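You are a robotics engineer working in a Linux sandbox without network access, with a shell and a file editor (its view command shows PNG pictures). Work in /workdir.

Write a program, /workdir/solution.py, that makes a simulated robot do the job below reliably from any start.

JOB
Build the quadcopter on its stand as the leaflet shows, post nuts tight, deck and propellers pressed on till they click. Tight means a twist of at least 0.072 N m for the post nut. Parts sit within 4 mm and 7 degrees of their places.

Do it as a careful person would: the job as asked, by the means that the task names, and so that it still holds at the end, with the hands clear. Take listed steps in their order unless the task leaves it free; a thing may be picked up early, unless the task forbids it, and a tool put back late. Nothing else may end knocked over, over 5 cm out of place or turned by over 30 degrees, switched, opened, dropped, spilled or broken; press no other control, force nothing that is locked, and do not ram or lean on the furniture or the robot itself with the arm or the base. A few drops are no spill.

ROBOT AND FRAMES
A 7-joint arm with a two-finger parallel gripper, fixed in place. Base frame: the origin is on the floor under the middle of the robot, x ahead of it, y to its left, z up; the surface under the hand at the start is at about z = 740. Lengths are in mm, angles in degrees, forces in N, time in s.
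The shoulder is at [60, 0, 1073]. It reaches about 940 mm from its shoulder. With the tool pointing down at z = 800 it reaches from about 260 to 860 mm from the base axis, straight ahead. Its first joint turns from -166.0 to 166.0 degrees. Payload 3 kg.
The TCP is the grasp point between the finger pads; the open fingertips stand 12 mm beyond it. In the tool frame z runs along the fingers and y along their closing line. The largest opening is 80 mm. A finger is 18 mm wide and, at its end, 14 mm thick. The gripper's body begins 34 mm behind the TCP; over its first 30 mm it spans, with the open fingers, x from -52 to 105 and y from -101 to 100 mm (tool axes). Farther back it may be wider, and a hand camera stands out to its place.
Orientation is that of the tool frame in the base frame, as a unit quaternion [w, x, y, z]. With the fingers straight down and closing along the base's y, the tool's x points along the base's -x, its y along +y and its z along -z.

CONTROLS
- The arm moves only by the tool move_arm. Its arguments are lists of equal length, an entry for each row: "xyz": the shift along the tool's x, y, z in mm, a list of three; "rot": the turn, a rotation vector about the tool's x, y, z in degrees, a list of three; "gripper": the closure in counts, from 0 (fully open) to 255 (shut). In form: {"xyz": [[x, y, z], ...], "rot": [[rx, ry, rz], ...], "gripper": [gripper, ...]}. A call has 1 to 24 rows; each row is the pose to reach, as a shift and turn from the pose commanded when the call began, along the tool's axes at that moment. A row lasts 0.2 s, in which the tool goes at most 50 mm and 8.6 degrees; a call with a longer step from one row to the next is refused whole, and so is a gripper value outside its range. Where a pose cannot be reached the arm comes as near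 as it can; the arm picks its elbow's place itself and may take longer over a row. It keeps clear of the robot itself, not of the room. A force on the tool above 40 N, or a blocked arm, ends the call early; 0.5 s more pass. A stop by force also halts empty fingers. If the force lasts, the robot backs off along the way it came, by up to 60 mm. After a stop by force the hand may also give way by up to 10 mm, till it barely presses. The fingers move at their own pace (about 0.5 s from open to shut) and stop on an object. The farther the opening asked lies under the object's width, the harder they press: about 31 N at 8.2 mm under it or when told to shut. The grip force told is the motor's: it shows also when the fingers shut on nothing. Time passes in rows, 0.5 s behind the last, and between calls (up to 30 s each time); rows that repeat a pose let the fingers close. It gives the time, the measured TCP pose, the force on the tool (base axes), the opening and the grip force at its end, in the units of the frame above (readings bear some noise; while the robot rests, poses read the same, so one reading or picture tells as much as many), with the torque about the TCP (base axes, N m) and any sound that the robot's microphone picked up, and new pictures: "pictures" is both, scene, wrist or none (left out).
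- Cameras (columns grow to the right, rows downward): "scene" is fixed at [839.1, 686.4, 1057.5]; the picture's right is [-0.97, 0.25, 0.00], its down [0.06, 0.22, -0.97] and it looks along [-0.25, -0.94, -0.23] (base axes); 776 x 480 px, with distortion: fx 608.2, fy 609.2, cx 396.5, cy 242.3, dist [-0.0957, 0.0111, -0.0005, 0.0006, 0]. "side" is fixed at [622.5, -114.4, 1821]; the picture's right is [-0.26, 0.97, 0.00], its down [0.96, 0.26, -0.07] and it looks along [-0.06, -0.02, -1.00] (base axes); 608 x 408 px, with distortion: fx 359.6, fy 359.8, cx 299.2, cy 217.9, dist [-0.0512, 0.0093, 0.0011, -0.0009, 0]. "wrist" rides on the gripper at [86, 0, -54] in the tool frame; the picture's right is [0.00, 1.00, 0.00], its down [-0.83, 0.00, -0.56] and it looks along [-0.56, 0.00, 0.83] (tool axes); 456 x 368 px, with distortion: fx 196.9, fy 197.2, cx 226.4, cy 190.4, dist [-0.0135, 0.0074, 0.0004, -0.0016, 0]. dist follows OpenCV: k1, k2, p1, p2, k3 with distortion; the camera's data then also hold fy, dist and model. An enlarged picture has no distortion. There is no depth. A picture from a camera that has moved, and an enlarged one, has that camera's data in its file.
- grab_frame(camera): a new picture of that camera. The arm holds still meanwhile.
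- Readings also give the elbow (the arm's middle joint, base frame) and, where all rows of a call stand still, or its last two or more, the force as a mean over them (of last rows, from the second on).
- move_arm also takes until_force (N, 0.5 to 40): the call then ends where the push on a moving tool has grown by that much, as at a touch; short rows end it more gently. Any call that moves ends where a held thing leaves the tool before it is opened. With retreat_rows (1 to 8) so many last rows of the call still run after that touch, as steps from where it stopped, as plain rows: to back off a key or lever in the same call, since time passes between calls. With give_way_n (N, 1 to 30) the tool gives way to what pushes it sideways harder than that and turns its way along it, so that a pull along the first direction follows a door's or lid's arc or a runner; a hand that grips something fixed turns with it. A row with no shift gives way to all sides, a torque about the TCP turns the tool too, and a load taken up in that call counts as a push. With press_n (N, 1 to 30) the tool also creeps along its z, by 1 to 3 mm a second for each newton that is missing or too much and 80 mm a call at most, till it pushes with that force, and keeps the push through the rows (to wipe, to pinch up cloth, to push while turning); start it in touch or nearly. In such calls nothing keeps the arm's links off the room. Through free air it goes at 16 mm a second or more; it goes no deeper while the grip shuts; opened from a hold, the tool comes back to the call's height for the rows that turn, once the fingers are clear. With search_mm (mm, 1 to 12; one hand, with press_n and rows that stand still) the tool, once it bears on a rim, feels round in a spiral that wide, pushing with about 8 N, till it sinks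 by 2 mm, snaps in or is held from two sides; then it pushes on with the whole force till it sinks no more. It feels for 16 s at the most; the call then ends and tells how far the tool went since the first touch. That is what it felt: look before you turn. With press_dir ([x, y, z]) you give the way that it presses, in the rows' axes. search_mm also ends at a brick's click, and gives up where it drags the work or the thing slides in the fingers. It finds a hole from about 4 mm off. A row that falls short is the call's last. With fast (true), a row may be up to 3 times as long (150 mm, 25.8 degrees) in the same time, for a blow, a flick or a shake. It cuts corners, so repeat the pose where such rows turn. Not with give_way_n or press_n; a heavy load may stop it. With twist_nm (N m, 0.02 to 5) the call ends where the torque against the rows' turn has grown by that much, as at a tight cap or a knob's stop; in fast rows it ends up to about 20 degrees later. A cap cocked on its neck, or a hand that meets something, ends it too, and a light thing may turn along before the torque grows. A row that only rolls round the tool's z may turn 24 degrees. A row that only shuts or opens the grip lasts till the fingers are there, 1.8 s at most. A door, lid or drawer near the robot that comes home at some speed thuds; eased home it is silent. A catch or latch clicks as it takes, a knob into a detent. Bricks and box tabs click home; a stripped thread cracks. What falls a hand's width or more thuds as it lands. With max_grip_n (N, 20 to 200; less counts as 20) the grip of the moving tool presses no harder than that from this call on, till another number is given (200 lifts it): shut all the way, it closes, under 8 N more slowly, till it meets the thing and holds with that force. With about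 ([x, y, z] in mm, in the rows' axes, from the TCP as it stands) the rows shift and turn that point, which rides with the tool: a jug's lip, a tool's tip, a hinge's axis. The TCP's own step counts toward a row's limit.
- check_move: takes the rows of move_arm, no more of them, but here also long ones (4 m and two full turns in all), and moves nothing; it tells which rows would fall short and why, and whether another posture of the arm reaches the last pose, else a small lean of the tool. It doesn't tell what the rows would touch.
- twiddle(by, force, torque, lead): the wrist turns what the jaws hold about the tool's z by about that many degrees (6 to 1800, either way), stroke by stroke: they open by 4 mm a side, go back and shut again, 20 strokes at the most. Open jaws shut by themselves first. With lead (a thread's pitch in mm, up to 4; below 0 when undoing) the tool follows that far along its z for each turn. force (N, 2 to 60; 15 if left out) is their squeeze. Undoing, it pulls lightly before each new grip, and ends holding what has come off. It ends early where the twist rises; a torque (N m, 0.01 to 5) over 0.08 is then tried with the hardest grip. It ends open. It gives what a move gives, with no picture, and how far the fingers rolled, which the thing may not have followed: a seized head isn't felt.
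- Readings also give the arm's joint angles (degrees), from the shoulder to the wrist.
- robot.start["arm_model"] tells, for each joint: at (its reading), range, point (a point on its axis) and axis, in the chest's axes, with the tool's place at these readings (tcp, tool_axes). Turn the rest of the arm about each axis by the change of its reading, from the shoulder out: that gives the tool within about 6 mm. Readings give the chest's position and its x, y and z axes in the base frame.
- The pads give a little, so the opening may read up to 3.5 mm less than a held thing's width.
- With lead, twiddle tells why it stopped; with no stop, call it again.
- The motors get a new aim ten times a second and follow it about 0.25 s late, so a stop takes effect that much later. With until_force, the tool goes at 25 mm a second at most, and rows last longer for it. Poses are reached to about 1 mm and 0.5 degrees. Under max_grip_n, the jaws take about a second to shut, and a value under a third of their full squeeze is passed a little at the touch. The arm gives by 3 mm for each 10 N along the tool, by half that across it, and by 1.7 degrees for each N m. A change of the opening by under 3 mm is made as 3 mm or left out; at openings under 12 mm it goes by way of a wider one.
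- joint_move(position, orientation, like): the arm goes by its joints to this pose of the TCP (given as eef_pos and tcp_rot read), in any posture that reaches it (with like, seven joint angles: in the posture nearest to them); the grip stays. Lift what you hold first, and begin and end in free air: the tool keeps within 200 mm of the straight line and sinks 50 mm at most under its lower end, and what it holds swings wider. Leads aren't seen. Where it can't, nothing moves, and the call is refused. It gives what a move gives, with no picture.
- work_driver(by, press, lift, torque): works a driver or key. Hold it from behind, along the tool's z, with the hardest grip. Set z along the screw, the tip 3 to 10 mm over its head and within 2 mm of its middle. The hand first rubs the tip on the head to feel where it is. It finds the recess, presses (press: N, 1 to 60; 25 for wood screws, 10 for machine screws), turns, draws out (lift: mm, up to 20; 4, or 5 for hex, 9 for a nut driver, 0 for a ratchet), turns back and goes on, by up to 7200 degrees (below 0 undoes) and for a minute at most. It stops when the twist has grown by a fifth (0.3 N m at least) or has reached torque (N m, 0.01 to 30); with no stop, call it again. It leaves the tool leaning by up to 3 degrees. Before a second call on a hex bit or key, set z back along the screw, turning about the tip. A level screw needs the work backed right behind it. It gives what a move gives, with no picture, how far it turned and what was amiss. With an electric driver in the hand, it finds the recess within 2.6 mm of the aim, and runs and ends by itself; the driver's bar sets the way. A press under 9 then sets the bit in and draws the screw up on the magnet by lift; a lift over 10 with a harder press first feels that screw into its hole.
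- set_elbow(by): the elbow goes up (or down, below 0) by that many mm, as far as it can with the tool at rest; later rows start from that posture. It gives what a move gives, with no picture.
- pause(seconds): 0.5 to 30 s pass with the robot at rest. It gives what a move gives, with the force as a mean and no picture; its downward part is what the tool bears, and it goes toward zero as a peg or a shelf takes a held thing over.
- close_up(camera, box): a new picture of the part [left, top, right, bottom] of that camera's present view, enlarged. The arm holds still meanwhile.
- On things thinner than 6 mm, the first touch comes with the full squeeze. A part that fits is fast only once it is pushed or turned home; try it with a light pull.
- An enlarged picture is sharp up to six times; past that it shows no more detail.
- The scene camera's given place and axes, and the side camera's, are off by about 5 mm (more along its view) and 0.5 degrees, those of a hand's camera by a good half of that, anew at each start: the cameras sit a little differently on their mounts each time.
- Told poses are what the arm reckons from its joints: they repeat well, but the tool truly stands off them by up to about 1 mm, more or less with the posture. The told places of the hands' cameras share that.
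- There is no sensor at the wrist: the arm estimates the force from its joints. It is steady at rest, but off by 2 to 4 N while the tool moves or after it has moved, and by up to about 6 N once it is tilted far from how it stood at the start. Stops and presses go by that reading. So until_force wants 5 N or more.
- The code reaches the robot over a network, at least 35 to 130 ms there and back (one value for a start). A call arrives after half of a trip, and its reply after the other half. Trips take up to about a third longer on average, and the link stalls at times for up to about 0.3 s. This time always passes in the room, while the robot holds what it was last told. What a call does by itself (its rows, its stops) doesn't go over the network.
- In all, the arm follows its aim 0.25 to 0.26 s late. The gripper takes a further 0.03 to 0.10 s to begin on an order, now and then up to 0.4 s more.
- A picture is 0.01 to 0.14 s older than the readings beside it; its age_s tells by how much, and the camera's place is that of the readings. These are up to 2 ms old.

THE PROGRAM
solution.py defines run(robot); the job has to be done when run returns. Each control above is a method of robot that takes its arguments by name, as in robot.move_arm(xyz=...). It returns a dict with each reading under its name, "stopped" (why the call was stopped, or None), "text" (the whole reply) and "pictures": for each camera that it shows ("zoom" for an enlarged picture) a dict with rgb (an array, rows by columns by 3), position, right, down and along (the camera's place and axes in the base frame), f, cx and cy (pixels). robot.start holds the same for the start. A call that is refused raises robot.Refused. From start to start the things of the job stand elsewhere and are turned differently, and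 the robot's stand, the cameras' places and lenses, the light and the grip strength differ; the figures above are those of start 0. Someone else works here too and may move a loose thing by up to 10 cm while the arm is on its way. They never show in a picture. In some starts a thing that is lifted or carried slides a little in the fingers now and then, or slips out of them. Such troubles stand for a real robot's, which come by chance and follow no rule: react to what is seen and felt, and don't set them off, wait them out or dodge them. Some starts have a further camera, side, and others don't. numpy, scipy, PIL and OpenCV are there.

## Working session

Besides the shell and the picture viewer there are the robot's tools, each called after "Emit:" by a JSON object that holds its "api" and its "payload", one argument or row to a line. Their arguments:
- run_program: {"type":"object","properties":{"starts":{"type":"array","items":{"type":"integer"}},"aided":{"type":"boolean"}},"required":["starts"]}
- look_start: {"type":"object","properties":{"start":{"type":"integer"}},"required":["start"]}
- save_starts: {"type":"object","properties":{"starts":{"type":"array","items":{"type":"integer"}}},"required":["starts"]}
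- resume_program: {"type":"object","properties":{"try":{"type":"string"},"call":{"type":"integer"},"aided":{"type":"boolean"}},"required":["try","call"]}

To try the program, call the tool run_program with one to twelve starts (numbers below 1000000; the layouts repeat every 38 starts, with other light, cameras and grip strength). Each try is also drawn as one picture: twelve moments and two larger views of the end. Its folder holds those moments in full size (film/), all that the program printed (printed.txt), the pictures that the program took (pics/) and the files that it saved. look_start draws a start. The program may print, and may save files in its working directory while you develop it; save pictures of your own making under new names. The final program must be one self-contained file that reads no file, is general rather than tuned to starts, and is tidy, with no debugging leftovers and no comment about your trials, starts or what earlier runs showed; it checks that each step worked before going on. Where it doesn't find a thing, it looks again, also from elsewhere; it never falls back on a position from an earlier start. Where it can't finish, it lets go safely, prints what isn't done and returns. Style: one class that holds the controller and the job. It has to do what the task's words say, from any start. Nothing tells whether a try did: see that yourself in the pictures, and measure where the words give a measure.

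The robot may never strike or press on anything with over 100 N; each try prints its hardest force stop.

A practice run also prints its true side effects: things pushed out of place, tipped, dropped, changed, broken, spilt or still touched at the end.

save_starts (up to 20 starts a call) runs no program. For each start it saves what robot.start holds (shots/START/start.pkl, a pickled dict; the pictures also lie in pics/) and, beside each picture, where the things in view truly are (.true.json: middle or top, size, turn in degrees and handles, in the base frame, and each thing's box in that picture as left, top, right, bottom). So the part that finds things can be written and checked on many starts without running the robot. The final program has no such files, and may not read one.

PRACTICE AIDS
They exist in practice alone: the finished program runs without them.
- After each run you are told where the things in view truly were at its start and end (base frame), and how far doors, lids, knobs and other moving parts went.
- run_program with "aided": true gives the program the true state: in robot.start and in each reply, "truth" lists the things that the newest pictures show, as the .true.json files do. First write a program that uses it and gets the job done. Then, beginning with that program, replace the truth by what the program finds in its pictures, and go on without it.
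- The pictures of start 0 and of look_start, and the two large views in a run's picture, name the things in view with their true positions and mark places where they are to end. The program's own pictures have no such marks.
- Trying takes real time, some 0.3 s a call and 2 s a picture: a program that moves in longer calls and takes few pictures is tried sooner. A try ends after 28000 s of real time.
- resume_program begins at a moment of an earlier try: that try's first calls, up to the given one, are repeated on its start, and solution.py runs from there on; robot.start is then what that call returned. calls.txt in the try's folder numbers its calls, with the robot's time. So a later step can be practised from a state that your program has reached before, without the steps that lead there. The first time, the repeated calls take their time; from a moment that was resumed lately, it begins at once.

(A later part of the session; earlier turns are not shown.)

Emit:
{"api": "run_program", "payload": {
  "starts": [108,109,110,111,112,113,114,115,116,117,118,119],
  "aided": true
}}

```text
start 108: the program ran to its end; ended at 5070 s after 2903 calls; force stops 1, the hardest at 40 N; side effects: none; picture: runs/028_start108/film.png
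truly, at the start (base frame, mm): frame plate middle [578.0, 600.0, 759.0], turned 0.0 degrees; red motor arm middle [632.0, 700.0, 755.0], turned -175.0 degrees; red motor arm middle [370.0, 530.0, 755.0], turned 87.0 degrees; black motor arm middle [303.0, 633.0, 755.0], turned -69.0 degrees; black motor arm middle [428.0, 665.0, 755.0], turned 144.0 degrees; power board middle [518.0, 146.0, 752.0], turned -92.0 degrees; autopilot board middle [510.0, 56.0, 753.0], turned 2.0 degrees; flight camera middle [301.0, 186.0, 751.0], turned -95.0 degrees; small battery middle [551.0, -48.0, 753.0], turned -83.0 degrees; post nut middle [331.0, 391.0, 747.0], turned 136.0 degrees; post nut middle [470.0, 222.0, 747.0], turned -166.0 degrees; post nut middle [532.0, 198.0, 747.0], turned -171.0 degrees; post nut middle [467.0, 458.0, 747.0], turned -159.0 degrees; battery deck middle [688.0, 71.0, 748.0], turned 15.0 degrees; orange propeller middle [351.0, -10.0, 747.0], turned -88.0 degrees; white propeller middle [297.0, 47.0, 747.0], turned 75.0 degrees
truly, at the end (base frame, mm): frame plate middle [599.0, 77.0, 750.0], turned 172.0 degrees; red motor arm middle [653.0, 118.0, 758.0], turned 38.0 degrees; red motor arm middle [559.0, 131.0, 763.0], turned 126.0 degrees; black motor arm middle [547.0, 33.0, 760.0], turned -138.0 degrees; black motor arm middle [642.0, 25.0, 758.0], turned -49.0 degrees; power board middle [599.0, 76.0, 752.0], turned 82.0 degrees; autopilot board middle [509.0, 57.0, 753.0], turned 3.0 degrees; flight camera middle [301.0, 186.0, 751.0], turned -95.0 degrees; small battery middle [551.0, -50.0, 753.0], turned -84.0 degrees; post nut middle [324.0, 386.0, 747.0], turned -106.0 degrees; post nut middle [618.0, 162.0, 747.0], turned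 -36.0 degrees; post nut middle [532.0, 198.0, 747.0], turned -171.0 degrees; post nut middle [582.0, 100.0, 768.0], turned 133.0 degrees; battery deck middle [688.0, 71.0, 748.0], turned 15.0 degrees; orange propeller middle [351.0, -10.0, 747.0], turned -88.0 degrees; white propeller middle [297.0, 47.0, 747.0], turned 75.0 degrees
Giving up: the nut could not be fitted
Not fitted: 4 x nut, 1 x camera, 1 x autopilot, 1 x deck, 1 x battery, 2 x white propeller, 2 x orange propeller
3 drops

start 109: the program ran to its end; ended at 3163 s after 1806 calls; force stops 0; side effects: none; picture: runs/028_start109/film.png
truly, at the start (base frame, mm): frame plate middle [645.0, 518.0, 755.0], turned -86.0 degrees; red motor arm middle [428.0, 529.0, 755.0], turned 146.0 degrees; red motor arm middle [335.0, 415.0, 755.0], turned -43.0 degrees; black motor arm middle [324.0, 618.0, 755.0], turned 0.0 degrees; black motor arm middle [616.0, 368.0, 755.0], turned -77.0 degrees; power board middle [508.0, 48.0, 752.0], turned -91.0 degrees; autopilot board middle [516.0, -41.0, 753.0], turned 5.0 degrees; flight camera middle [349.0, 87.0, 751.0], turned 70.0 degrees; small battery middle [629.0, -59.0, 753.0], turned 39.0 degrees; post nut middle [549.0, 108.0, 747.0], turned 137.0 degrees; post nut middle [339.0, -137.0, 747.0], turned -100.0 degrees; post nut middle [573.0, 260.0, 747.0], turned -75.0 degrees; post nut middle [425.0, 375.0, 747.0], turned 15.0 degrees; battery deck middle [572.0, -149.0, 748.0], turned -91.0 degrees; orange propeller middle [610.0, 209.0, 747.0], turned 88.0 degrees; white propeller middle [358.0, -20.0, 747.0], turned -94.0 degrees
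truly, at the end (base frame, mm): frame plate middle [459.0, 235.0, 770.0], turned -90.0 degrees; red motor arm middle [410.0, 187.0, 779.0], turned -135.0 degrees; red motor arm middle [411.0, 283.0, 779.0], turned 135.0 degrees; black motor arm middle [507.0, 283.0, 779.0], turned 45.0 degrees; black motor arm middle [506.0, 187.0, 779.0], turned -45.0 degrees; power board middle [459.0, 235.0, 771.0], turned 180.0 degrees; autopilot board middle [459.0, 235.0, 790.0], turned -91.0 degrees; flight camera middle [406.0, 235.0, 774.0], turned -90.0 degrees; small battery middle [458.0, 235.0, 812.0], turned 90.0 degrees; post nut middle [438.0, 215.0, 785.0], turned -103.0 degrees; post nut middle [439.0, 255.0, 785.0], turned -76.0 degrees; post nut middle [478.0, 215.0, 785.0], turned 143.0 degrees; post nut middle [479.0, 255.0, 785.0], turned 61.0 degrees; battery deck middle [459.0, 235.0, 803.0], turned -90.0 degrees; orange propeller middle [379.0, 315.0, 794.0], turned 135.0 degrees; white propeller middle [378.0, 155.0, 794.0], turned -135.0 degrees
The quadcopter is built.
7 drops

start 110: the program ran to its end; ended at 2983 s after 1661 calls; force stops 2, the hardest at 40 N; side effects: none; picture: runs/028_start110/film.png
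truly, at the start (base frame, mm): frame plate middle [134.0, 789.0, 758.0], turned -112.0 degrees; red motor arm middle [87.0, 533.0, 755.0], turned 37.0 degrees; red motor arm middle [-10.0, 633.0, 755.0], turned 120.0 degrees; black motor arm middle [58.0, 718.0, 755.0], turned -54.0 degrees; black motor arm middle [353.0, 573.0, 755.0], turned 124.0 degrees; power board middle [406.0, 392.0, 752.0], turned -51.0 degrees; autopilot board middle [458.0, 338.0, 753.0], turned 45.0 degrees; flight camera middle [594.0, 456.0, 751.0], turned 84.0 degrees; small battery middle [593.0, 342.0, 753.0], turned 165.0 degrees; post nut middle [244.0, 234.0, 747.0], turned 179.0 degrees; post nut middle [161.0, 398.0, 747.0], turned -125.0 degrees; post nut middle [82.0, 443.0, 747.0], turned 106.0 degrees; post nut middle [306.0, 224.0, 747.0], turned -29.0 degrees; battery deck middle [521.0, 270.0, 748.0], turned -42.0 degrees; orange propeller middle [305.0, 373.0, 747.0], turned 50.0 degrees; white propeller middle [378.0, 86.0, 747.0], turned 98.0 degrees
truly, at the end (base frame, mm): frame plate middle [229.0, 490.0, 770.0], turned -45.0 degrees; red motor arm middle [229.0, 423.0, 779.0], turned -90.0 degrees; red motor arm middle [160.0, 491.0, 779.0], turned -180.0 degrees; black motor arm middle [296.0, 490.0, 779.0], turned 0.0 degrees; black motor arm middle [229.0, 558.0, 779.0], turned 90.0 degrees; power board middle [229.0, 491.0, 771.0], turned -135.0 degrees; autopilot board middle [229.0, 491.0, 790.0], turned -45.0 degrees; flight camera middle [191.0, 454.0, 774.0], turned -46.0 degrees; small battery middle [228.0, 490.0, 812.0], turned 135.0 degrees; post nut middle [229.0, 462.0, 785.0], turned -43.0 degrees; post nut middle [257.0, 490.0, 785.0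], turned 33.0 degrees; post nut middle [229.0, 519.0, 785.0], turned -94.0 degrees; post nut middle [201.0, 490.0, 785.0], turned -86.0 degrees; battery deck middle [229.0, 490.0, 803.0], turned 135.0 degrees; orange propeller middle [115.0, 490.0, 794.0], turned 0.0 degrees; white propeller middle [228.0, 377.0, 794.0], turned -90.0 degrees
The quadcopter is built.
3 drops

start 111: the program ran to its end; ended at 4040 s after 2170 calls; force stops 1, the hardest at 40 N; side effects: none; picture: runs/028_start111/film.png
truly, at the start (base frame, mm): frame plate middle [570.0, 438.0, 749.0], turned -122.0 degrees; red motor arm middle [297.0, 374.0, 755.0], turned -94.0 degrees; red motor arm middle [348.0, 498.0, 755.0], turned 144.0 degrees; black motor arm middle [496.0, 575.0, 755.0], turned 172.0 degrees; black motor arm middle [647.0, 598.0, 755.0], turned -133.0 degrees; power board middle [513.0, 100.0, 752.0], turned -90.0 degrees; autopilot board middle [509.0, 20.0, 753.0], turned -1.0 degrees; flight camera middle [646.0, 127.0, 751.0], turned -177.0 degrees; small battery middle [688.0, -95.0, 753.0], turned 176.0 degrees; post nut middle [568.0, 164.0, 747.0], turned -174.0 degrees; post nut middle [615.0, 209.0, 747.0], turned -141.0 degrees; post nut middle [521.0, 176.0, 749.0], turned -41.0 degrees; post nut middle [509.0, -73.0, 747.0], turned 120.0 degrees; battery deck middle [655.0, 14.0, 748.0], turned 168.0 degrees; orange propeller middle [337.0, 138.0, 747.0], turned 150.0 degrees; white propeller middle [320.0, -32.0, 747.0], turned -108.0 degrees
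truly, at the end (base frame, mm): frame plate middle [458.0, 285.0, 770.0], turned -90.0 degrees; red motor arm middle [410.0, 238.0, 779.0], turned -135.0 degrees; red motor arm middle [410.0, 334.0, 779.0], turned 136.0 degrees; black motor arm middle [506.0, 334.0, 779.0], turned 45.0 degrees; black motor arm middle [506.0, 238.0, 779.0], turned -45.0 degrees; power board middle [459.0, 286.0, 771.0], turned 180.0 degrees; autopilot board middle [458.0, 285.0, 790.0], turned -91.0 degrees; flight camera middle [406.0, 286.0, 774.0], turned -90.0 degrees; small battery middle [458.0, 285.0, 812.0], turned 90.0 degrees; post nut middle [438.0, 305.0, 785.0], turned 115.0 degrees; post nut middle [478.0, 305.0, 785.0], turned -96.0 degrees; post nut middle [438.0, 265.0, 785.0], turned -22.0 degrees; post nut middle [478.0, 265.0, 785.0], turned -126.0 degrees; battery deck middle [458.0, 285.0, 803.0], turned -90.0 degrees; orange propeller middle [458.0, 529.0, 747.0], turned 129.0 degrees; white propeller middle [378.0, 206.0, 794.0], turned -135.0 degrees
Giving up: the white propeller could not be fitted
Not fitted: 1 x white propeller, 2 x orange propeller
9 drops

start 112: the program ran to its end; ended at 3929 s after 2262 calls; force stops 0; side effects: none; picture: runs/028_start112/film.png
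truly, at the start (base frame, mm): frame plate middle [217.0, 677.0, 754.0], turned 150.0 degrees; red motor arm middle [-35.0, 545.0, 755.0], turned 146.0 degrees; red motor arm middle [136.0, 422.0, 755.0], turned 139.0 degrees; black motor arm middle [-55.0, 658.0, 755.0], turned 136.0 degrees; black motor arm middle [97.0, 729.0, 755.0], turned 142.0 degrees; power board middle [396.0, 403.0, 752.0], turned -56.0 degrees; autopilot board middle [453.0, 346.0, 753.0], turned 43.0 degrees; flight camera middle [291.0, 623.0, 751.0], turned 23.0 degrees; small battery middle [628.0, 485.0, 753.0], turned -89.0 degrees; post nut middle [375.0, 500.0, 747.0], turned 103.0 degrees; post nut middle [510.0, 387.0, 747.0], turned 58.0 degrees; post nut middle [211.0, 348.0, 749.0], turned -121.0 degrees; post nut middle [498.0, 437.0, 747.0], turned -144.0 degrees; battery deck middle [592.0, 334.0, 748.0], turned -30.0 degrees; orange propeller middle [297.0, 339.0, 747.0], turned -122.0 degrees; white propeller middle [368.0, 191.0, 747.0], turned -65.0 degrees
truly, at the end (base frame, mm): frame plate middle [228.0, 490.0, 770.0], turned -45.0 degrees; red motor arm middle [228.0, 422.0, 779.0], turned -90.0 degrees; red motor arm middle [160.0, 490.0, 779.0], turned 179.0 degrees; black motor arm middle [296.0, 490.0, 779.0], turned 0.0 degrees; black motor arm middle [228.0, 558.0, 779.0], turned 90.0 degrees; power board middle [228.0, 490.0, 771.0], turned 45.0 degrees; autopilot board middle [228.0, 490.0, 790.0], turned -45.0 degrees; flight camera middle [190.0, 453.0, 774.0], turned -45.0 degrees; small battery middle [228.0, 490.0, 812.0], turned -45.0 degrees; post nut middle [228.0, 519.0, 785.0], turned -78.0 degrees; post nut middle [228.0, 462.0, 785.0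], turned -48.0 degrees; post nut middle [200.0, 490.0, 785.0], turned 98.0 degrees; post nut middle [257.0, 490.0, 785.0], turned -67.0 degrees; battery deck middle [228.0, 490.0, 803.0], turned -45.0 degrees; orange propeller middle [341.0, 490.0, 794.0], turned 0.0 degrees; white propeller middle [228.0, 603.0, 794.0], turned -90.0 degrees
The quadcopter is built.
5 drops

start 113: the program ran to its end; ended at 1279 s after 824 calls; force stops 0; side effects: none; picture: runs/028_start113/film.png
truly, at the start (base frame, mm): frame plate middle [458.0, 402.0, 756.0], turned -12.0 degrees; red motor arm middle [494.0, 532.0, 755.0], turned 22.0 degrees; red motor arm middle [498.0, 634.0, 755.0], turned 24.0 degrees; black motor arm middle [311.0, 265.0, 755.0], turned 100.0 degrees; black motor arm middle [335.0, 491.0, 755.0], turned 121.0 degrees; power board middle [516.0, 99.0, 752.0], turned -86.0 degrees; autopilot board middle [510.0, 23.0, 753.0], turned -8.0 degrees; flight camera middle [647.0, 45.0, 751.0], turned 64.0 degrees; small battery middle [597.0, 207.0, 753.0], turned 155.0 degrees; post nut middle [403.0, -108.0, 747.0], turned -37.0 degrees; post nut middle [446.0, 168.0, 747.0], turned -98.0 degrees; post nut middle [368.0, 101.0, 747.0], turned 137.0 degrees; post nut middle [367.0, 154.0, 747.0], turned 128.0 degrees; battery deck middle [553.0, -97.0, 748.0], turned 92.0 degrees; orange propeller middle [582.0, 73.0, 747.0], turned 94.0 degrees; white propeller middle [302.0, 79.0, 747.0], turned 104.0 degrees
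truly, at the end (base frame, mm): frame plate middle [458.0, 285.0, 769.0], turned -90.0 degrees; red motor arm middle [411.0, 333.0, 779.0], turned 135.0 degrees; red motor arm middle [410.0, 237.0, 779.0], turned -135.0 degrees; black motor arm middle [506.0, 237.0, 779.0], turned -45.0 degrees; black motor arm middle [506.0, 333.0, 779.0], turned 45.0 degrees; power board middle [458.0, 284.0, 771.0], turned -90.0 degrees; autopilot board middle [510.0, 23.0, 753.0], turned -8.0 degrees; flight camera middle [647.0, 45.0, 751.0], turned 64.0 degrees; small battery middle [597.0, 208.0, 753.0], turned 155.0 degrees; post nut middle [403.0, -108.0, 747.0], turned -37.0 degrees; post nut middle [405.0, 192.0, 755.0], turned -95.0 degrees; post nut middle [368.0, 101.0, 747.0], turned 137.0 degrees; post nut middle [367.0, 154.0, 747.0], turned 128.0 degrees; battery deck middle [553.0, -97.0, 748.0], turned 92.0 degrees; orange propeller middle [582.0, 73.0, 747.0], turned 94.0 degrees; white propeller middle [302.0, 79.0, 747.0], turned 104.0 degrees
Giving up: the nut could not be fitted
Not fitted: 4 x nut, 1 x camera, 1 x autopilot, 1 x deck, 1 x battery, 2 x white propeller, 2 x orange propeller
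4 drops

start 114: the program ran to its end; ended at 4338 s after 2344 calls; force stops 1, the hardest at 40 N; side effects: none; picture: runs/028_start114/film.png
truly, at the start (base frame, mm): frame plate middle [934.0, -110.0, 749.0], turned -45.0 degrees; red motor arm middle [806.0, 75.0, 755.0], turned 43.0 degrees; red motor arm middle [604.0, 51.0, 755.0], turned 28.0 degrees; black motor arm middle [755.0, 119.0, 755.0], turned -137.0 degrees; black motor arm middle [727.0, -58.0, 755.0], turned 130.0 degrees; power board middle [478.0, -332.0, 752.0], turned -138.0 degrees; autopilot board middle [404.0, -392.0, 753.0], turned -56.0 degrees; flight camera middle [685.0, -231.0, 751.0], turned -16.0 degrees; small battery middle [436.0, -249.0, 753.0], turned -135.0 degrees; post nut middle [241.0, -345.0, 747.0], turned 19.0 degrees; post nut middle [442.0, -193.0, 747.0], turned 142.0 degrees; post nut middle [428.0, -51.0, 747.0], turned -59.0 degrees; post nut middle [603.0, -266.0, 749.0], turned -73.0 degrees; battery deck middle [352.0, -478.0, 748.0], turned -143.0 degrees; orange propeller middle [245.0, -288.0, 747.0], turned 44.0 degrees; white propeller middle [205.0, -267.0, 747.0], turned -125.0 degrees
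truly, at the end (base frame, mm): frame plate middle [561.0, -158.0, 770.0], turned -135.0 degrees; red motor arm middle [561.0, -91.0, 779.0], turned 90.0 degrees; red motor arm middle [493.0, -158.0, 779.0], turned 180.0 degrees; black motor arm middle [561.0, -226.0, 779.0], turned -89.0 degrees; black motor arm middle [629.0, -158.0, 779.0], turned 0.0 degrees; power board middle [561.0, -159.0, 771.0], turned -45.0 degrees; autopilot board middle [686.0, -8.0, 743.0], turned 162.0 degrees; flight camera middle [524.0, -121.0, 774.0], turned -135.0 degrees; small battery middle [389.0, -202.0, 753.0], turned -149.0 degrees; post nut middle [589.0, -158.0, 785.0], turned -170.0 degrees; post nut middle [561.0, -187.0, 785.0], turned -10.0 degrees; post nut middle [533.0, -158.0, 785.0], turned -158.0 degrees; post nut middle [561.0, -130.0, 785.0], turned -177.0 degrees; battery deck middle [352.0, -478.0, 748.0], turned -143.0 degrees; orange propeller middle [245.0, -288.0, 747.0], turned 44.0 degrees; white propeller middle [205.0, -267.0, 747.0], turned -125.0 degrees
Giving up: the autopilot could not be fitted
Not fitted: 1 x autopilot, 1 x deck, 1 x battery, 2 x white propeller, 2 x orange propeller
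8 drops

start 115: the program ran to its end; ended at 4164 s after 2320 calls; force stops 1, the hardest at 40 N; side effects: none; picture: runs/028_start115/film.png
truly, at the start (base frame, mm): frame plate middle [582.0, 570.0, 755.0], turned 66.0 degrees; red motor arm middle [367.0, 367.0, 755.0], turned 32.0 degrees; red motor arm middle [298.0, 532.0, 755.0], turned 93.0 degrees; black motor arm middle [402.0, 493.0, 755.0], turned 75.0 degrees; black motor arm middle [497.0, 430.0, 755.0], turned 118.0 degrees; power board middle [513.0, 50.0, 752.0], turned -90.0 degrees; autopilot board middle [510.0, -44.0, 753.0], turned 1.0 degrees; flight camera middle [625.0, 412.0, 751.0], turned -52.0 degrees; small battery middle [702.0, -12.0, 753.0], turned -6.0 degrees; post nut middle [311.0, -198.0, 747.0], turned -61.0 degrees; post nut middle [344.0, -35.0, 747.0], turned 22.0 degrees; post nut middle [299.0, 289.0, 747.0], turned -163.0 degrees; post nut middle [303.0, 201.0, 747.0], turned 64.0 degrees; battery deck middle [586.0, -139.0, 748.0], turned -96.0 degrees; orange propeller middle [333.0, 76.0, 747.0], turned -179.0 degrees; white propeller middle [289.0, -21.0, 747.0], turned -75.0 degrees
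truly, at the end (base frame, mm): frame plate middle [458.0, 235.0, 770.0], turned -90.0 degrees; red motor arm middle [410.0, 284.0, 779.0], turned 135.0 degrees; red motor arm middle [410.0, 187.0, 779.0], turned -135.0 degrees; black motor arm middle [506.0, 187.0, 779.0], turned -45.0 degrees; black motor arm middle [507.0, 283.0, 779.0], turned 45.0 degrees; power board middle [459.0, 235.0, 771.0], turned 180.0 degrees; autopilot board middle [459.0, 234.0, 790.0], turned -90.0 degrees; flight camera middle [406.0, 236.0, 774.0], turned -90.0 degrees; small battery middle [458.0, 235.0, 812.0], turned 91.0 degrees; post nut middle [478.0, 255.0, 785.0], turned -12.0 degrees; post nut middle [438.0, 215.0, 785.0], turned 65.0 degrees; post nut middle [438.0, 255.0, 785.0], turned -99.0 degrees; post nut middle [478.0, 215.0, 785.0], turned -22.0 degrees; battery deck middle [458.0, 235.0, 803.0], turned -90.0 degrees; orange propeller middle [379.0, 316.0, 794.0], turned 135.0 degrees; white propeller middle [539.0, 315.0, 794.0], turned -134.0 degrees
The quadcopter is built.
8 drops

start 116: the program ran to its end; ended at 769 s after 494 calls; force stops 0; side effects: none; picture: runs/028_start116/film.png
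truly, at the start (base frame, mm): frame plate middle [586.0, 405.0, 759.0], turned 26.0 degrees; red motor arm middle [391.0, 467.0, 755.0], turned -100.0 degrees; red motor arm middle [307.0, 467.0, 755.0], turned 91.0 degrees; black motor arm middle [530.0, 299.0, 755.0], turned 4.0 degrees; black motor arm middle [345.0, 233.0, 755.0], turned 67.0 degrees; power board middle [513.0, -50.0, 752.0], turned -90.0 degrees; autopilot board middle [513.0, -135.0, 753.0], turned 0.0 degrees; flight camera middle [639.0, 136.0, 751.0], turned -54.0 degrees; small battery middle [590.0, -71.0, 753.0], turned -40.0 degrees; post nut middle [449.0, -76.0, 747.0], turned -11.0 degrees; post nut middle [449.0, 21.0, 747.0], turned -91.0 degrees; post nut middle [370.0, -55.0, 747.0], turned 59.0 degrees; post nut middle [729.0, -146.0, 747.0], turned -25.0 degrees; battery deck middle [606.0, -202.0, 748.0], turned -111.0 degrees; orange propeller middle [315.0, 22.0, 747.0], turned -80.0 degrees; white propeller middle [288.0, -130.0, 747.0], turned -86.0 degrees
truly, at the end (base frame, mm): frame plate middle [337.0, -114.0, 749.0], turned -160.0 degrees; red motor arm middle [391.0, 467.0, 755.0], turned -100.0 degrees; red motor arm middle [307.0, 467.0, 755.0], turned 91.0 degrees; black motor arm middle [530.0, 299.0, 755.0], turned 4.0 degrees; black motor arm middle [345.0, 233.0, 755.0], turned 67.0 degrees; power board middle [513.0, -50.0, 752.0], turned -90.0 degrees; autopilot board middle [513.0, -135.0, 753.0], turned 0.0 degrees; flight camera middle [639.0, 136.0, 751.0], turned -54.0 degrees; small battery middle [590.0, -71.0, 753.0], turned -40.0 degrees; post nut middle [447.0, -85.0, 747.0], turned -101.0 degrees; post nut middle [451.0, 25.0, 747.0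], turned -85.0 degrees; post nut middle [364.0, -64.0, 747.0], turned 163.0 degrees; post nut middle [729.0, -146.0, 747.0], turned -25.0 degrees; battery deck middle [606.0, -202.0, 748.0], turned -111.0 degrees; orange propeller middle [315.0, 22.0, 747.0], turned -80.0 degrees; white propeller middle [288.0, -130.0, 747.0], turned -86.0 degrees
Giving up: the plate could not be fitted
Not fitted: 1 x plate, 2 x red arm, 2 x black arm, 1 x power board, 4 x nut, 1 x camera, 1 x autopilot, 1 x deck, 1 x battery, 2 x white propeller, 2 x orange propeller
1 drops

start 117: the program ran to its end; ended at 3510 s after 2030 calls; force stops 0; side effects: none; picture: runs/028_start117/film.png
truly, at the start (base frame, mm): frame plate middle [754.0, 546.0, 758.0], turned 27.0 degrees; red motor arm middle [581.0, 504.0, 755.0], turned 117.0 degrees; red motor arm middle [496.0, 503.0, 755.0], turned 107.0 degrees; black motor arm middle [669.0, 647.0, 755.0], turned -176.0 degrees; black motor arm middle [739.0, 383.0, 755.0], turned -70.0 degrees; power board middle [654.0, 94.0, 752.0], turned -86.0 degrees; autopilot board middle [663.0, 15.0, 753.0], turned 0.0 degrees; flight camera middle [662.0, 161.0, 751.0], turned -88.0 degrees; small battery middle [743.0, 139.0, 753.0], turned 27.0 degrees; post nut middle [556.0, 415.0, 747.0], turned 23.0 degrees; post nut middle [600.0, 174.0, 747.0], turned -16.0 degrees; post nut middle [728.0, -4.0, 747.0], turned -39.0 degrees; post nut middle [747.0, 237.0, 747.0], turned 15.0 degrees; battery deck middle [676.0, -94.0, 748.0], turned -95.0 degrees; orange propeller middle [447.0, 200.0, 747.0], turned 162.0 degrees; white propeller middle [481.0, 48.0, 747.0], turned 91.0 degrees
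truly, at the end (base frame, mm): frame plate middle [608.0, 285.0, 770.0], turned -90.0 degrees; red motor arm middle [560.0, 237.0, 779.0], turned -135.0 degrees; red motor arm middle [561.0, 333.0, 779.0], turned 135.0 degrees; black motor arm middle [656.0, 333.0, 779.0], turned 45.0 degrees; black motor arm middle [656.0, 237.0, 779.0], turned -45.0 degrees; power board middle [608.0, 286.0, 771.0], turned -180.0 degrees; autopilot board middle [608.0, 285.0, 790.0], turned -90.0 degrees; flight camera middle [556.0, 285.0, 774.0], turned -90.0 degrees; small battery middle [609.0, 285.0, 812.0], turned 90.0 degrees; post nut middle [628.0, 305.0, 785.0], turned -95.0 degrees; post nut middle [628.0, 265.0, 785.0], turned 91.0 degrees; post nut middle [588.0, 305.0, 785.0], turned 131.0 degrees; post nut middle [588.0, 265.0, 785.0], turned 100.0 degrees; battery deck middle [608.0, 285.0, 803.0], turned 90.0 degrees; orange propeller middle [529.0, 366.0, 794.0], turned -45.0 degrees; white propeller middle [688.0, 366.0, 794.0], turned 45.0 degrees
The quadcopter is built.
7 drops

start 118: the program ran to its end; ended at 3032 s after 1614 calls; force stops 0; side effects: none; picture: runs/028_start118/film.png
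truly, at the start (base frame, mm): frame plate middle [439.0, 569.0, 749.0], turned 129.0 degrees; red motor arm middle [315.0, 480.0, 755.0], turned -133.0 degrees; red motor arm middle [186.0, 487.0, 755.0], turned -36.0 degrees; black motor arm middle [279.0, 542.0, 755.0], turned -114.0 degrees; black motor arm middle [423.0, 715.0, 755.0], turned -83.0 degrees; power board middle [646.0, 292.0, 752.0], turned -45.0 degrees; autopilot board middle [703.0, 221.0, 753.0], turned 42.0 degrees; flight camera middle [726.0, 289.0, 751.0], turned -8.0 degrees; small battery middle [787.0, 267.0, 753.0], turned -81.0 degrees; post nut middle [307.0, 350.0, 747.0], turned -103.0 degrees; post nut middle [687.0, -23.0, 747.0], turned -145.0 degrees; post nut middle [633.0, -7.0, 747.0], turned 16.0 degrees; post nut middle [606.0, 331.0, 747.0], turned -159.0 degrees; battery deck middle [546.0, 247.0, 748.0], turned -162.0 degrees; orange propeller middle [643.0, 72.0, 747.0], turned -35.0 degrees; white propeller middle [558.0, 83.0, 747.0], turned -44.0 degrees
truly, at the end (base frame, mm): frame plate middle [477.0, 384.0, 770.0], turned -45.0 degrees; red motor arm middle [409.0, 384.0, 779.0], turned -180.0 degrees; red motor arm middle [476.0, 317.0, 779.0], turned -90.0 degrees; black motor arm middle [544.0, 385.0, 779.0], turned 0.0 degrees; black motor arm middle [476.0, 452.0, 779.0], turned 90.0 degrees; power board middle [476.0, 384.0, 771.0], turned -135.0 degrees; autopilot board middle [476.0, 384.0, 790.0], turned -45.0 degrees; flight camera middle [440.0, 347.0, 774.0], turned -45.0 degrees; small battery middle [476.0, 384.0, 812.0], turned 134.0 degrees; post nut middle [477.0, 412.0, 785.0], turned -48.0 degrees; post nut middle [505.0, 384.0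, 785.0], turned 27.0 degrees; post nut middle [477.0, 356.0, 785.0], turned 111.0 degrees; post nut middle [448.0, 384.0, 785.0], turned 86.0 degrees; battery deck middle [477.0, 384.0, 803.0], turned -45.0 degrees; orange propeller middle [589.0, 384.0, 794.0], turned -1.0 degrees; white propeller middle [476.0, 497.0, 794.0], turned -89.0 degrees
The quadcopter is built.
4 drops

start 119: the program ran to its end; ended at 4590 s after 2687 calls; force stops 2, the hardest at 40 N; side effects: none; picture: runs/028_start119/film.png
truly, at the start (base frame, mm): frame plate middle [625.0, 563.0, 755.0], turned -21.0 degrees; red motor arm middle [423.0, 391.0, 755.0], turned 2.0 degrees; red motor arm middle [308.0, 344.0, 755.0], turned 100.0 degrees; black motor arm middle [348.0, 483.0, 755.0], turned 4.0 degrees; black motor arm middle [531.0, 399.0, 755.0], turned 102.0 degrees; power board middle [518.0, 45.0, 752.0], turned -98.0 degrees; autopilot board middle [519.0, -30.0, 753.0], turned -2.0 degrees; flight camera middle [611.0, -44.0, 751.0], turned -53.0 degrees; small battery middle [681.0, -86.0, 753.0], turned 34.0 degrees; post nut middle [299.0, 196.0, 747.0], turned -161.0 degrees; post nut middle [320.0, -200.0, 747.0], turned 134.0 degrees; post nut middle [448.0, -163.0, 747.0], turned 125.0 degrees; post nut middle [652.0, -148.0, 747.0], turned 106.0 degrees; battery deck middle [528.0, -138.0, 748.0], turned -91.0 degrees; orange propeller middle [387.0, 81.0, 747.0], turned 1.0 degrees; white propeller middle [322.0, -46.0, 747.0], turned -69.0 degrees
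truly, at the end (base frame, mm): frame plate middle [457.0, 236.0, 770.0], turned -90.0 degrees; red motor arm middle [409.0, 284.0, 779.0], turned 136.0 degrees; red motor arm middle [410.0, 188.0, 779.0], turned -135.0 degrees; black motor arm middle [505.0, 188.0, 779.0], turned -45.0 degrees; black motor arm middle [505.0, 284.0, 779.0], turned 45.0 degrees; power board middle [457.0, 236.0, 771.0], turned 90.0 degrees; autopilot board middle [457.0, 235.0, 790.0], turned -90.0 degrees; flight camera middle [405.0, 236.0, 774.0], turned -90.0 degrees; small battery middle [457.0, 236.0, 812.0], turned 90.0 degrees; post nut middle [437.0, 215.0, 785.0], turned -122.0 degrees; post nut middle [477.0, 216.0, 785.0], turned 173.0 degrees; post nut middle [477.0, 256.0, 785.0], turned -97.0 degrees; post nut middle [437.0, 255.0, 785.0], turned -127.0 degrees; battery deck middle [457.0, 236.0, 803.0], turned 90.0 degrees; orange propeller middle [537.0, 156.0, 794.0], turned 136.0 degrees; white propeller middle [378.0, 156.0, 794.0], turned 45.0 degrees
Giving up: the orange propeller could not be fitted
Not fitted: 1 x orange propeller
7 drops
```

```bash
cd /workdir; ls; wc -l dev/p*.py dev/quad.py
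```

```text
dev
dev_ctx10a
dev_ctx10b
dev_ctx4
dev_ctx5
dev_ctx6
dev_ctx7
dev_ctx8
dev_ctx9a
pics
runs
shots
solution.py
solution_021.py.bak
start0
   409 dev/p1.py
   621 dev/p2.py
   115 dev/p3.py
   639 dev/p4.py
   159 dev/p5.py
    43 dev/plan.py
  1943 dev/quad.py
  3929 total
```

```bash
cd /workdir; grep -nE "DROP|SETBACK|search|grasp|DRAG|set down" runs/028_start108/log.txt | cut -c1-170 | head -80; ls runs/028_start108 | head -30
```

```text
9:[60 t83] grasp plate grip [ 0. -0.  9.] yaw 180 lean 0 w 55.8 o 65.80000000000041
22:[100 t132] grasp lying nut grip [ 6.   -1.79 18.89] yaw 90 lean 30 w 28.1 o 38.1
27:[121 t162] set down lying nut [-156.5   176.91   -0.  ] yaw -125.5 tilt 0.1
29:[128 t173] grasp red arm grip [-0.   0.  13.2] yaw -0 lean 0 w 14.2 o 24.20000000000016
44:[173 t234] grasp red arm grip [53.35 -0.9  22.89] yaw 30 lean 30 w 27.2 o 37.2
45:[177 t241] SETBACK the red arm has moved
48:[189 t258] grasp red arm grip [56.06  0.67 22.94] yaw 30 lean 42 w 27.2 o 37.2
53:[214 t299] set down red arm [  22.27 -213.14   -0.  ] yaw 6.7 tilt 0.1
55:[222 t309] grasp red arm grip [-0.   0.  13.2] yaw -0 lean 0 w 14.2 o 24.20000000000016
58:[236 t329] == DROP red arm [-25.39 -59.77]
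59:[239 t333] SETBACK DROPPED red arm
61:[250 t351]   search red arm 135 shown 0.86 up [-0.02  1.   -0.01] 5s TRUE [ 0.5  0.2 -1.3] tilt 91
62:[259 t370]   search red arm 75 shown 0.82 up [-0.02  1.   -0.04] 5s TRUE [-0.3  0.1 -1.1] tilt 91
65:[268 t389]   search red arm 135 shown 0.86 up [-0.02  1.   -0.04] 5s TRUE [ 0.3  0.3 -0.8] tilt 91
66:[277 t407]   search red arm 75 shown 0.82 up [-0.02  1.   -0.05] 5s TRUE [-0.4  0.3 -1.2] tilt 91
69:[277 t407] grasp red arm grip [54.9   9.19 24.19] yaw -90 lean 45 w 27.2 o 37.200000000000045
70:[282 t419] SETBACK the red arm has moved
76:[353 t506]   search red arm 135 shown 0.87 up [-0.02  1.   -0.02] 5s TRUE [ 0.4  0.4 -1.3] tilt 91
77:[362 t524]   search red arm 75 shown 0.8 up [-0.02  1.   -0.01] 5s TRUE [-0.3  0.2 -0.7] tilt 91
80:[362 t524] grasp red arm grip [54.9   6.36 21.36] yaw -90 lean 45 w 27.2 o 37.200000000000045
81:[367 t535] SETBACK the red arm has moved
83:[379 t554]   search red arm 135 shown 0.86 up [-0.02  1.   -0.01] 4s TRUE [ 0.1  0.4 -1.2] tilt 91
84:[388 t571]   search red arm 75 shown 0.79 up [-0.02  1.   -0.02] 4s TRUE [-0.4 -0.1 -0.8] tilt 91
87:[388 t571] grasp red arm grip [54.9   6.06 18.5 ] yaw 90 lean 60 w 27.2 o 37.20000000000027
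92:[408 t616] set down red arm [  54.55 -235.29    0.01] yaw 131.9 tilt 0.1
94:[414 t623] grasp red arm grip [ 0.  -0.  13.2] yaw 180 lean 0 w 14.2 o 24.200000000000273
108:[454 t679] grasp black arm grip [ 0.  -0.  13.2] yaw 180 lean 0 w 14.2 o 24.200000000000273
123:[498 t736] grasp black arm grip [-0.   0.  13.2] yaw -0 lean 0 w 14.2 o 24.200000000000273
126:[512 t756] == DROP black arm [20.1   7.52]
127:[517 t763] SETBACK DROPPED black arm
129:[528 t780]   search black arm 135 shown 0.84 up [-0.27 -0.96 -0.06] 4s TRUE [-0.3  0.2 -0.9] tilt 94
130:[537 t798]   search black arm 75 shown 0.78 up [-0.27 -0.96 -0.07] 4s TRUE [ 0.4  0.  -0.5] tilt 94
133:[546 t815]   search black arm 135 shown 0.85 up [-0.27 -0.96 -0.09] 4s TRUE [-0.3  0.6 -1. ] tilt 94
134:[555 t832]   search black arm 75 shown 0.79 up [-0.26 -0.96 -0.07] 4s TRUE [ 0.5 -0.1 -0.7] tilt 94
137:[555 t832] grasp black arm grip [ 54.9 -13.   15. ] yaw -90 lean 90 w 27.2 o 37.2
142:[577 t882] set down black arm [  86.41 -194.     -0.01] yaw -11.8 tilt 0.1
143:[586 t898]   search black arm 135 shown 0.88 up [0.   0.01 1.  ] 4s TRUE [ 0.9 -0.6  0.7] tilt 0
144:[595 t917]   search black arm 75 shown 0.77 up [-0.    0.01  1.  ] 4s TRUE [1.2 0.3 0.4] tilt 0
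147:[595 t917] grasp black arm grip [-1.24  0.   15.12] yaw -0 lean 15 w 14.2 o 24.200000000000273
160:[632 t969] grasp power board grip [ 0.  -0.   9.5] yaw 180 lean 0 w 53.9 o 63.900000000000205
163:[645 t988] == DROP power board [ 84.84 -71.9 ]
164:[650 t996] SETBACK DROPPED power board
166:[661 t1012]   search power board 135 shown 0.93 up [-0.09 -0.11 -0.99] 4s TRUE [ 0.6  0.8 -0.7] tilt 172
167:[670 t1029]   search power board 50 shown 0.91 up [ 0.11 -0.09 -0.99] 4s TRUE [-1.2  0.1 -0.6] tilt 172
170:[679 t1046]   search power board 135 shown 0.95 up [-0.1   0.09 -0.99] 4s TRUE [ 0.7  0.8 -0.5] tilt 172
171:[688 t1063]   search power board 50 shown 0.86 up [ 0.1  -0.09 -0.99] 4s TRUE [-1.2  0.1 -0.6] tilt 172
174:[688 t1063] DRAG power board [122.5   -3.48   7.68] yaw -39.2 tilt 7.7 tool [122.18  -3.47  20.35] yaw -84.2 tilt 0.1
177:[705 t1104]   search power board 135 shown 0.99 up [ 0.   -0.01 -1.  ] 4s 
178:[714 t1123]   search power board 50 shown 0.94 up [ 0.  0. -1.] 4s 
181:[714 t1123] DRAG power board [156.34  -3.09   4.32] yaw 51.6 tilt 0.1 tool [156.33  -3.08  14.97] yaw -68.4 tilt 0.1
184:[731 t1165]   search power board 135 shown 0.95 up [ 0.01 -0.   -1.  ] 4s TRUE [ 0.6 -0.1 -0.1] tilt 180
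185:[740 t1184]   search power board 50 shown 0.91 up [ 0.  0. -1.] 4s TRUE [ 0.2 -1.   0.1] tilt 180
188:[740 t1184] grasp power board grip [ 0.   0.  -8.5] yaw -0 lean 0 w 53.9 o 63.90000000000009
193:[763 t1224] set down power board [ 160. -180.    0.] yaw 1.5 tilt 0.1
194:[772 t1237]   search power board 135 shown 0.99 up [-0.01 -0.01 -1.  ] 4s TRUE [-1.1  0.6 -0.3] tilt 180
195:[781 t1254]   search power board 50 shown 0.88 up [-0.  0. -1.] 4s TRUE [1.1 0.5 0.1] tilt 180
198:[781 t1254] grasp power board grip [ 0.   0.  -8.5] yaw -0 lean 0 w 53.9 o 63.90000000000032
203:[802 t1290] set down power board [ 112. -292.    0.] yaw 0.2 tilt 0.1
204:[812 t1304]   search power board 135 shown 0.97 up [-0.   -0.01 -1.  ] 4s TRUE [-0.6  1.  -0.1] tilt 180
205:[821 t1322]   search power board 50 shown 0.99 up [-0. -0. -1.] 4s TRUE [ 1.1 -0.1  0.1] tilt 180
208:[821 t1322] grasp power board grip [ 0.   0.  -8.5] yaw -0 lean 0 w 53.9 o 63.90000000000032
213:[842 t1359] set down power board [  -0. -244.    0.] yaw -1.5 tilt 0.1
214:[852 t1374]   search power board 135 shown 1.0 up [-0.01 -0.01 -1.  ] 4s TRUE [-0.5  0.4 -0.2] tilt 180
215:[861 t1391]   search power board 50 shown 0.96 up [ 0.  0. -1.] 5s TRUE [ 0.5  0.  -0. ] tilt 180
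218:[861 t1391] grasp power board grip [ 0.   0.  -8.5] yaw -0 lean 0 w 53.9 o 63.90000000000009
223:[880 t1424] set down power board [  64. -180.    0.] yaw -0.9 tilt 0.1
224:[889 t1437]   search power board 135 shown 1.0 up [-0.01 -0.01 -1.  ] 4s TRUE [-0.4  0.  -0.1] tilt 180
225:[898 t1455]   search power board 50 shown 0.96 up [-0.  0. -1.] 5s TRUE [0.1 0.2 0.3] tilt 180
228:[898 t1455] grasp power board grip [ 0.   0.  -8.5] yaw 90 lean 0 w 53.9 o 63.90000000000009
233:[920 t1493] set down power board [ -80. -164.    0.] yaw -101.4 tilt 0.1
234:[930 t1508]   search power board 135 shown 0.99 up [-0.01 -0.01 -1.  ] 4s TRUE [-0.5  0.4 -0.2] tilt 180
235:[939 t1525]   search power board 50 shown 0.9 up [-0.  0. -1.] 4s TRUE [ 0.4 -0.1  0. ] tilt 180
238:[939 t1525] grasp power board grip [ 0.   0.  -8.5] yaw 90 lean 0 w 53.9 o 63.900000000000205
243:[961 t1564] set down power board [-160.  -84.    0.] yaw 69.7 tilt 0.1
244:[961 t1564] SETBACK the power board could not be taken
246:[972 t1581]   search power board 135 shown 0.97 up [-0.02  0.01 -1.  ] 4s TRUE [ 0.2  0.5 -0.2] tilt 180
247:[981 t1598]   search power board 50 shown 0.91 up [ 0.  0. -1.] 4s TRUE [-1.  -0.   0.1] tilt 180
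250:[990 t1615]   search power board 135 shown 0.98 up [-0.02  0.01 -1.  ] 4s TRUE [ 0.2  0.5 -0. ] tilt 180
251:[999 t1632]   search power board 50 shown 0.97 up [-0. -0. -1.] 4s TRUE [-1.   0.1  0.3] tilt 180
254:[999 t1632] grasp power board grip [ 0.   0.  -8.5] yaw 90 lean 0 w 53.9 o 63.90000000000009
calls.txt
film
film.png
held.pkl
log.txt
o001_loc_plate.jpg
o002_held.jpg
o003_held.jpg
o004_base.jpg
o005_held.jpg
o006_base.jpg
o007_insp.jpg
o008_loc_lying_nut.jpg
o009_held.jpg
o010_held.jpg
o011_loc_red_arm.jpg
o012_held.jpg
o013_held.jpg
o014_base.jpg
o015_held.jpg
o016_base.jpg
o017_base.jpg
o018_base.jpg
o019_insp.jpg
o020_loc_red_arm.jpg
o021_loc_red_arm.jpg
o022_held.jpg
o023_held.jpg
o024_loc_red_arm.jpg
o025_held.jpg
```

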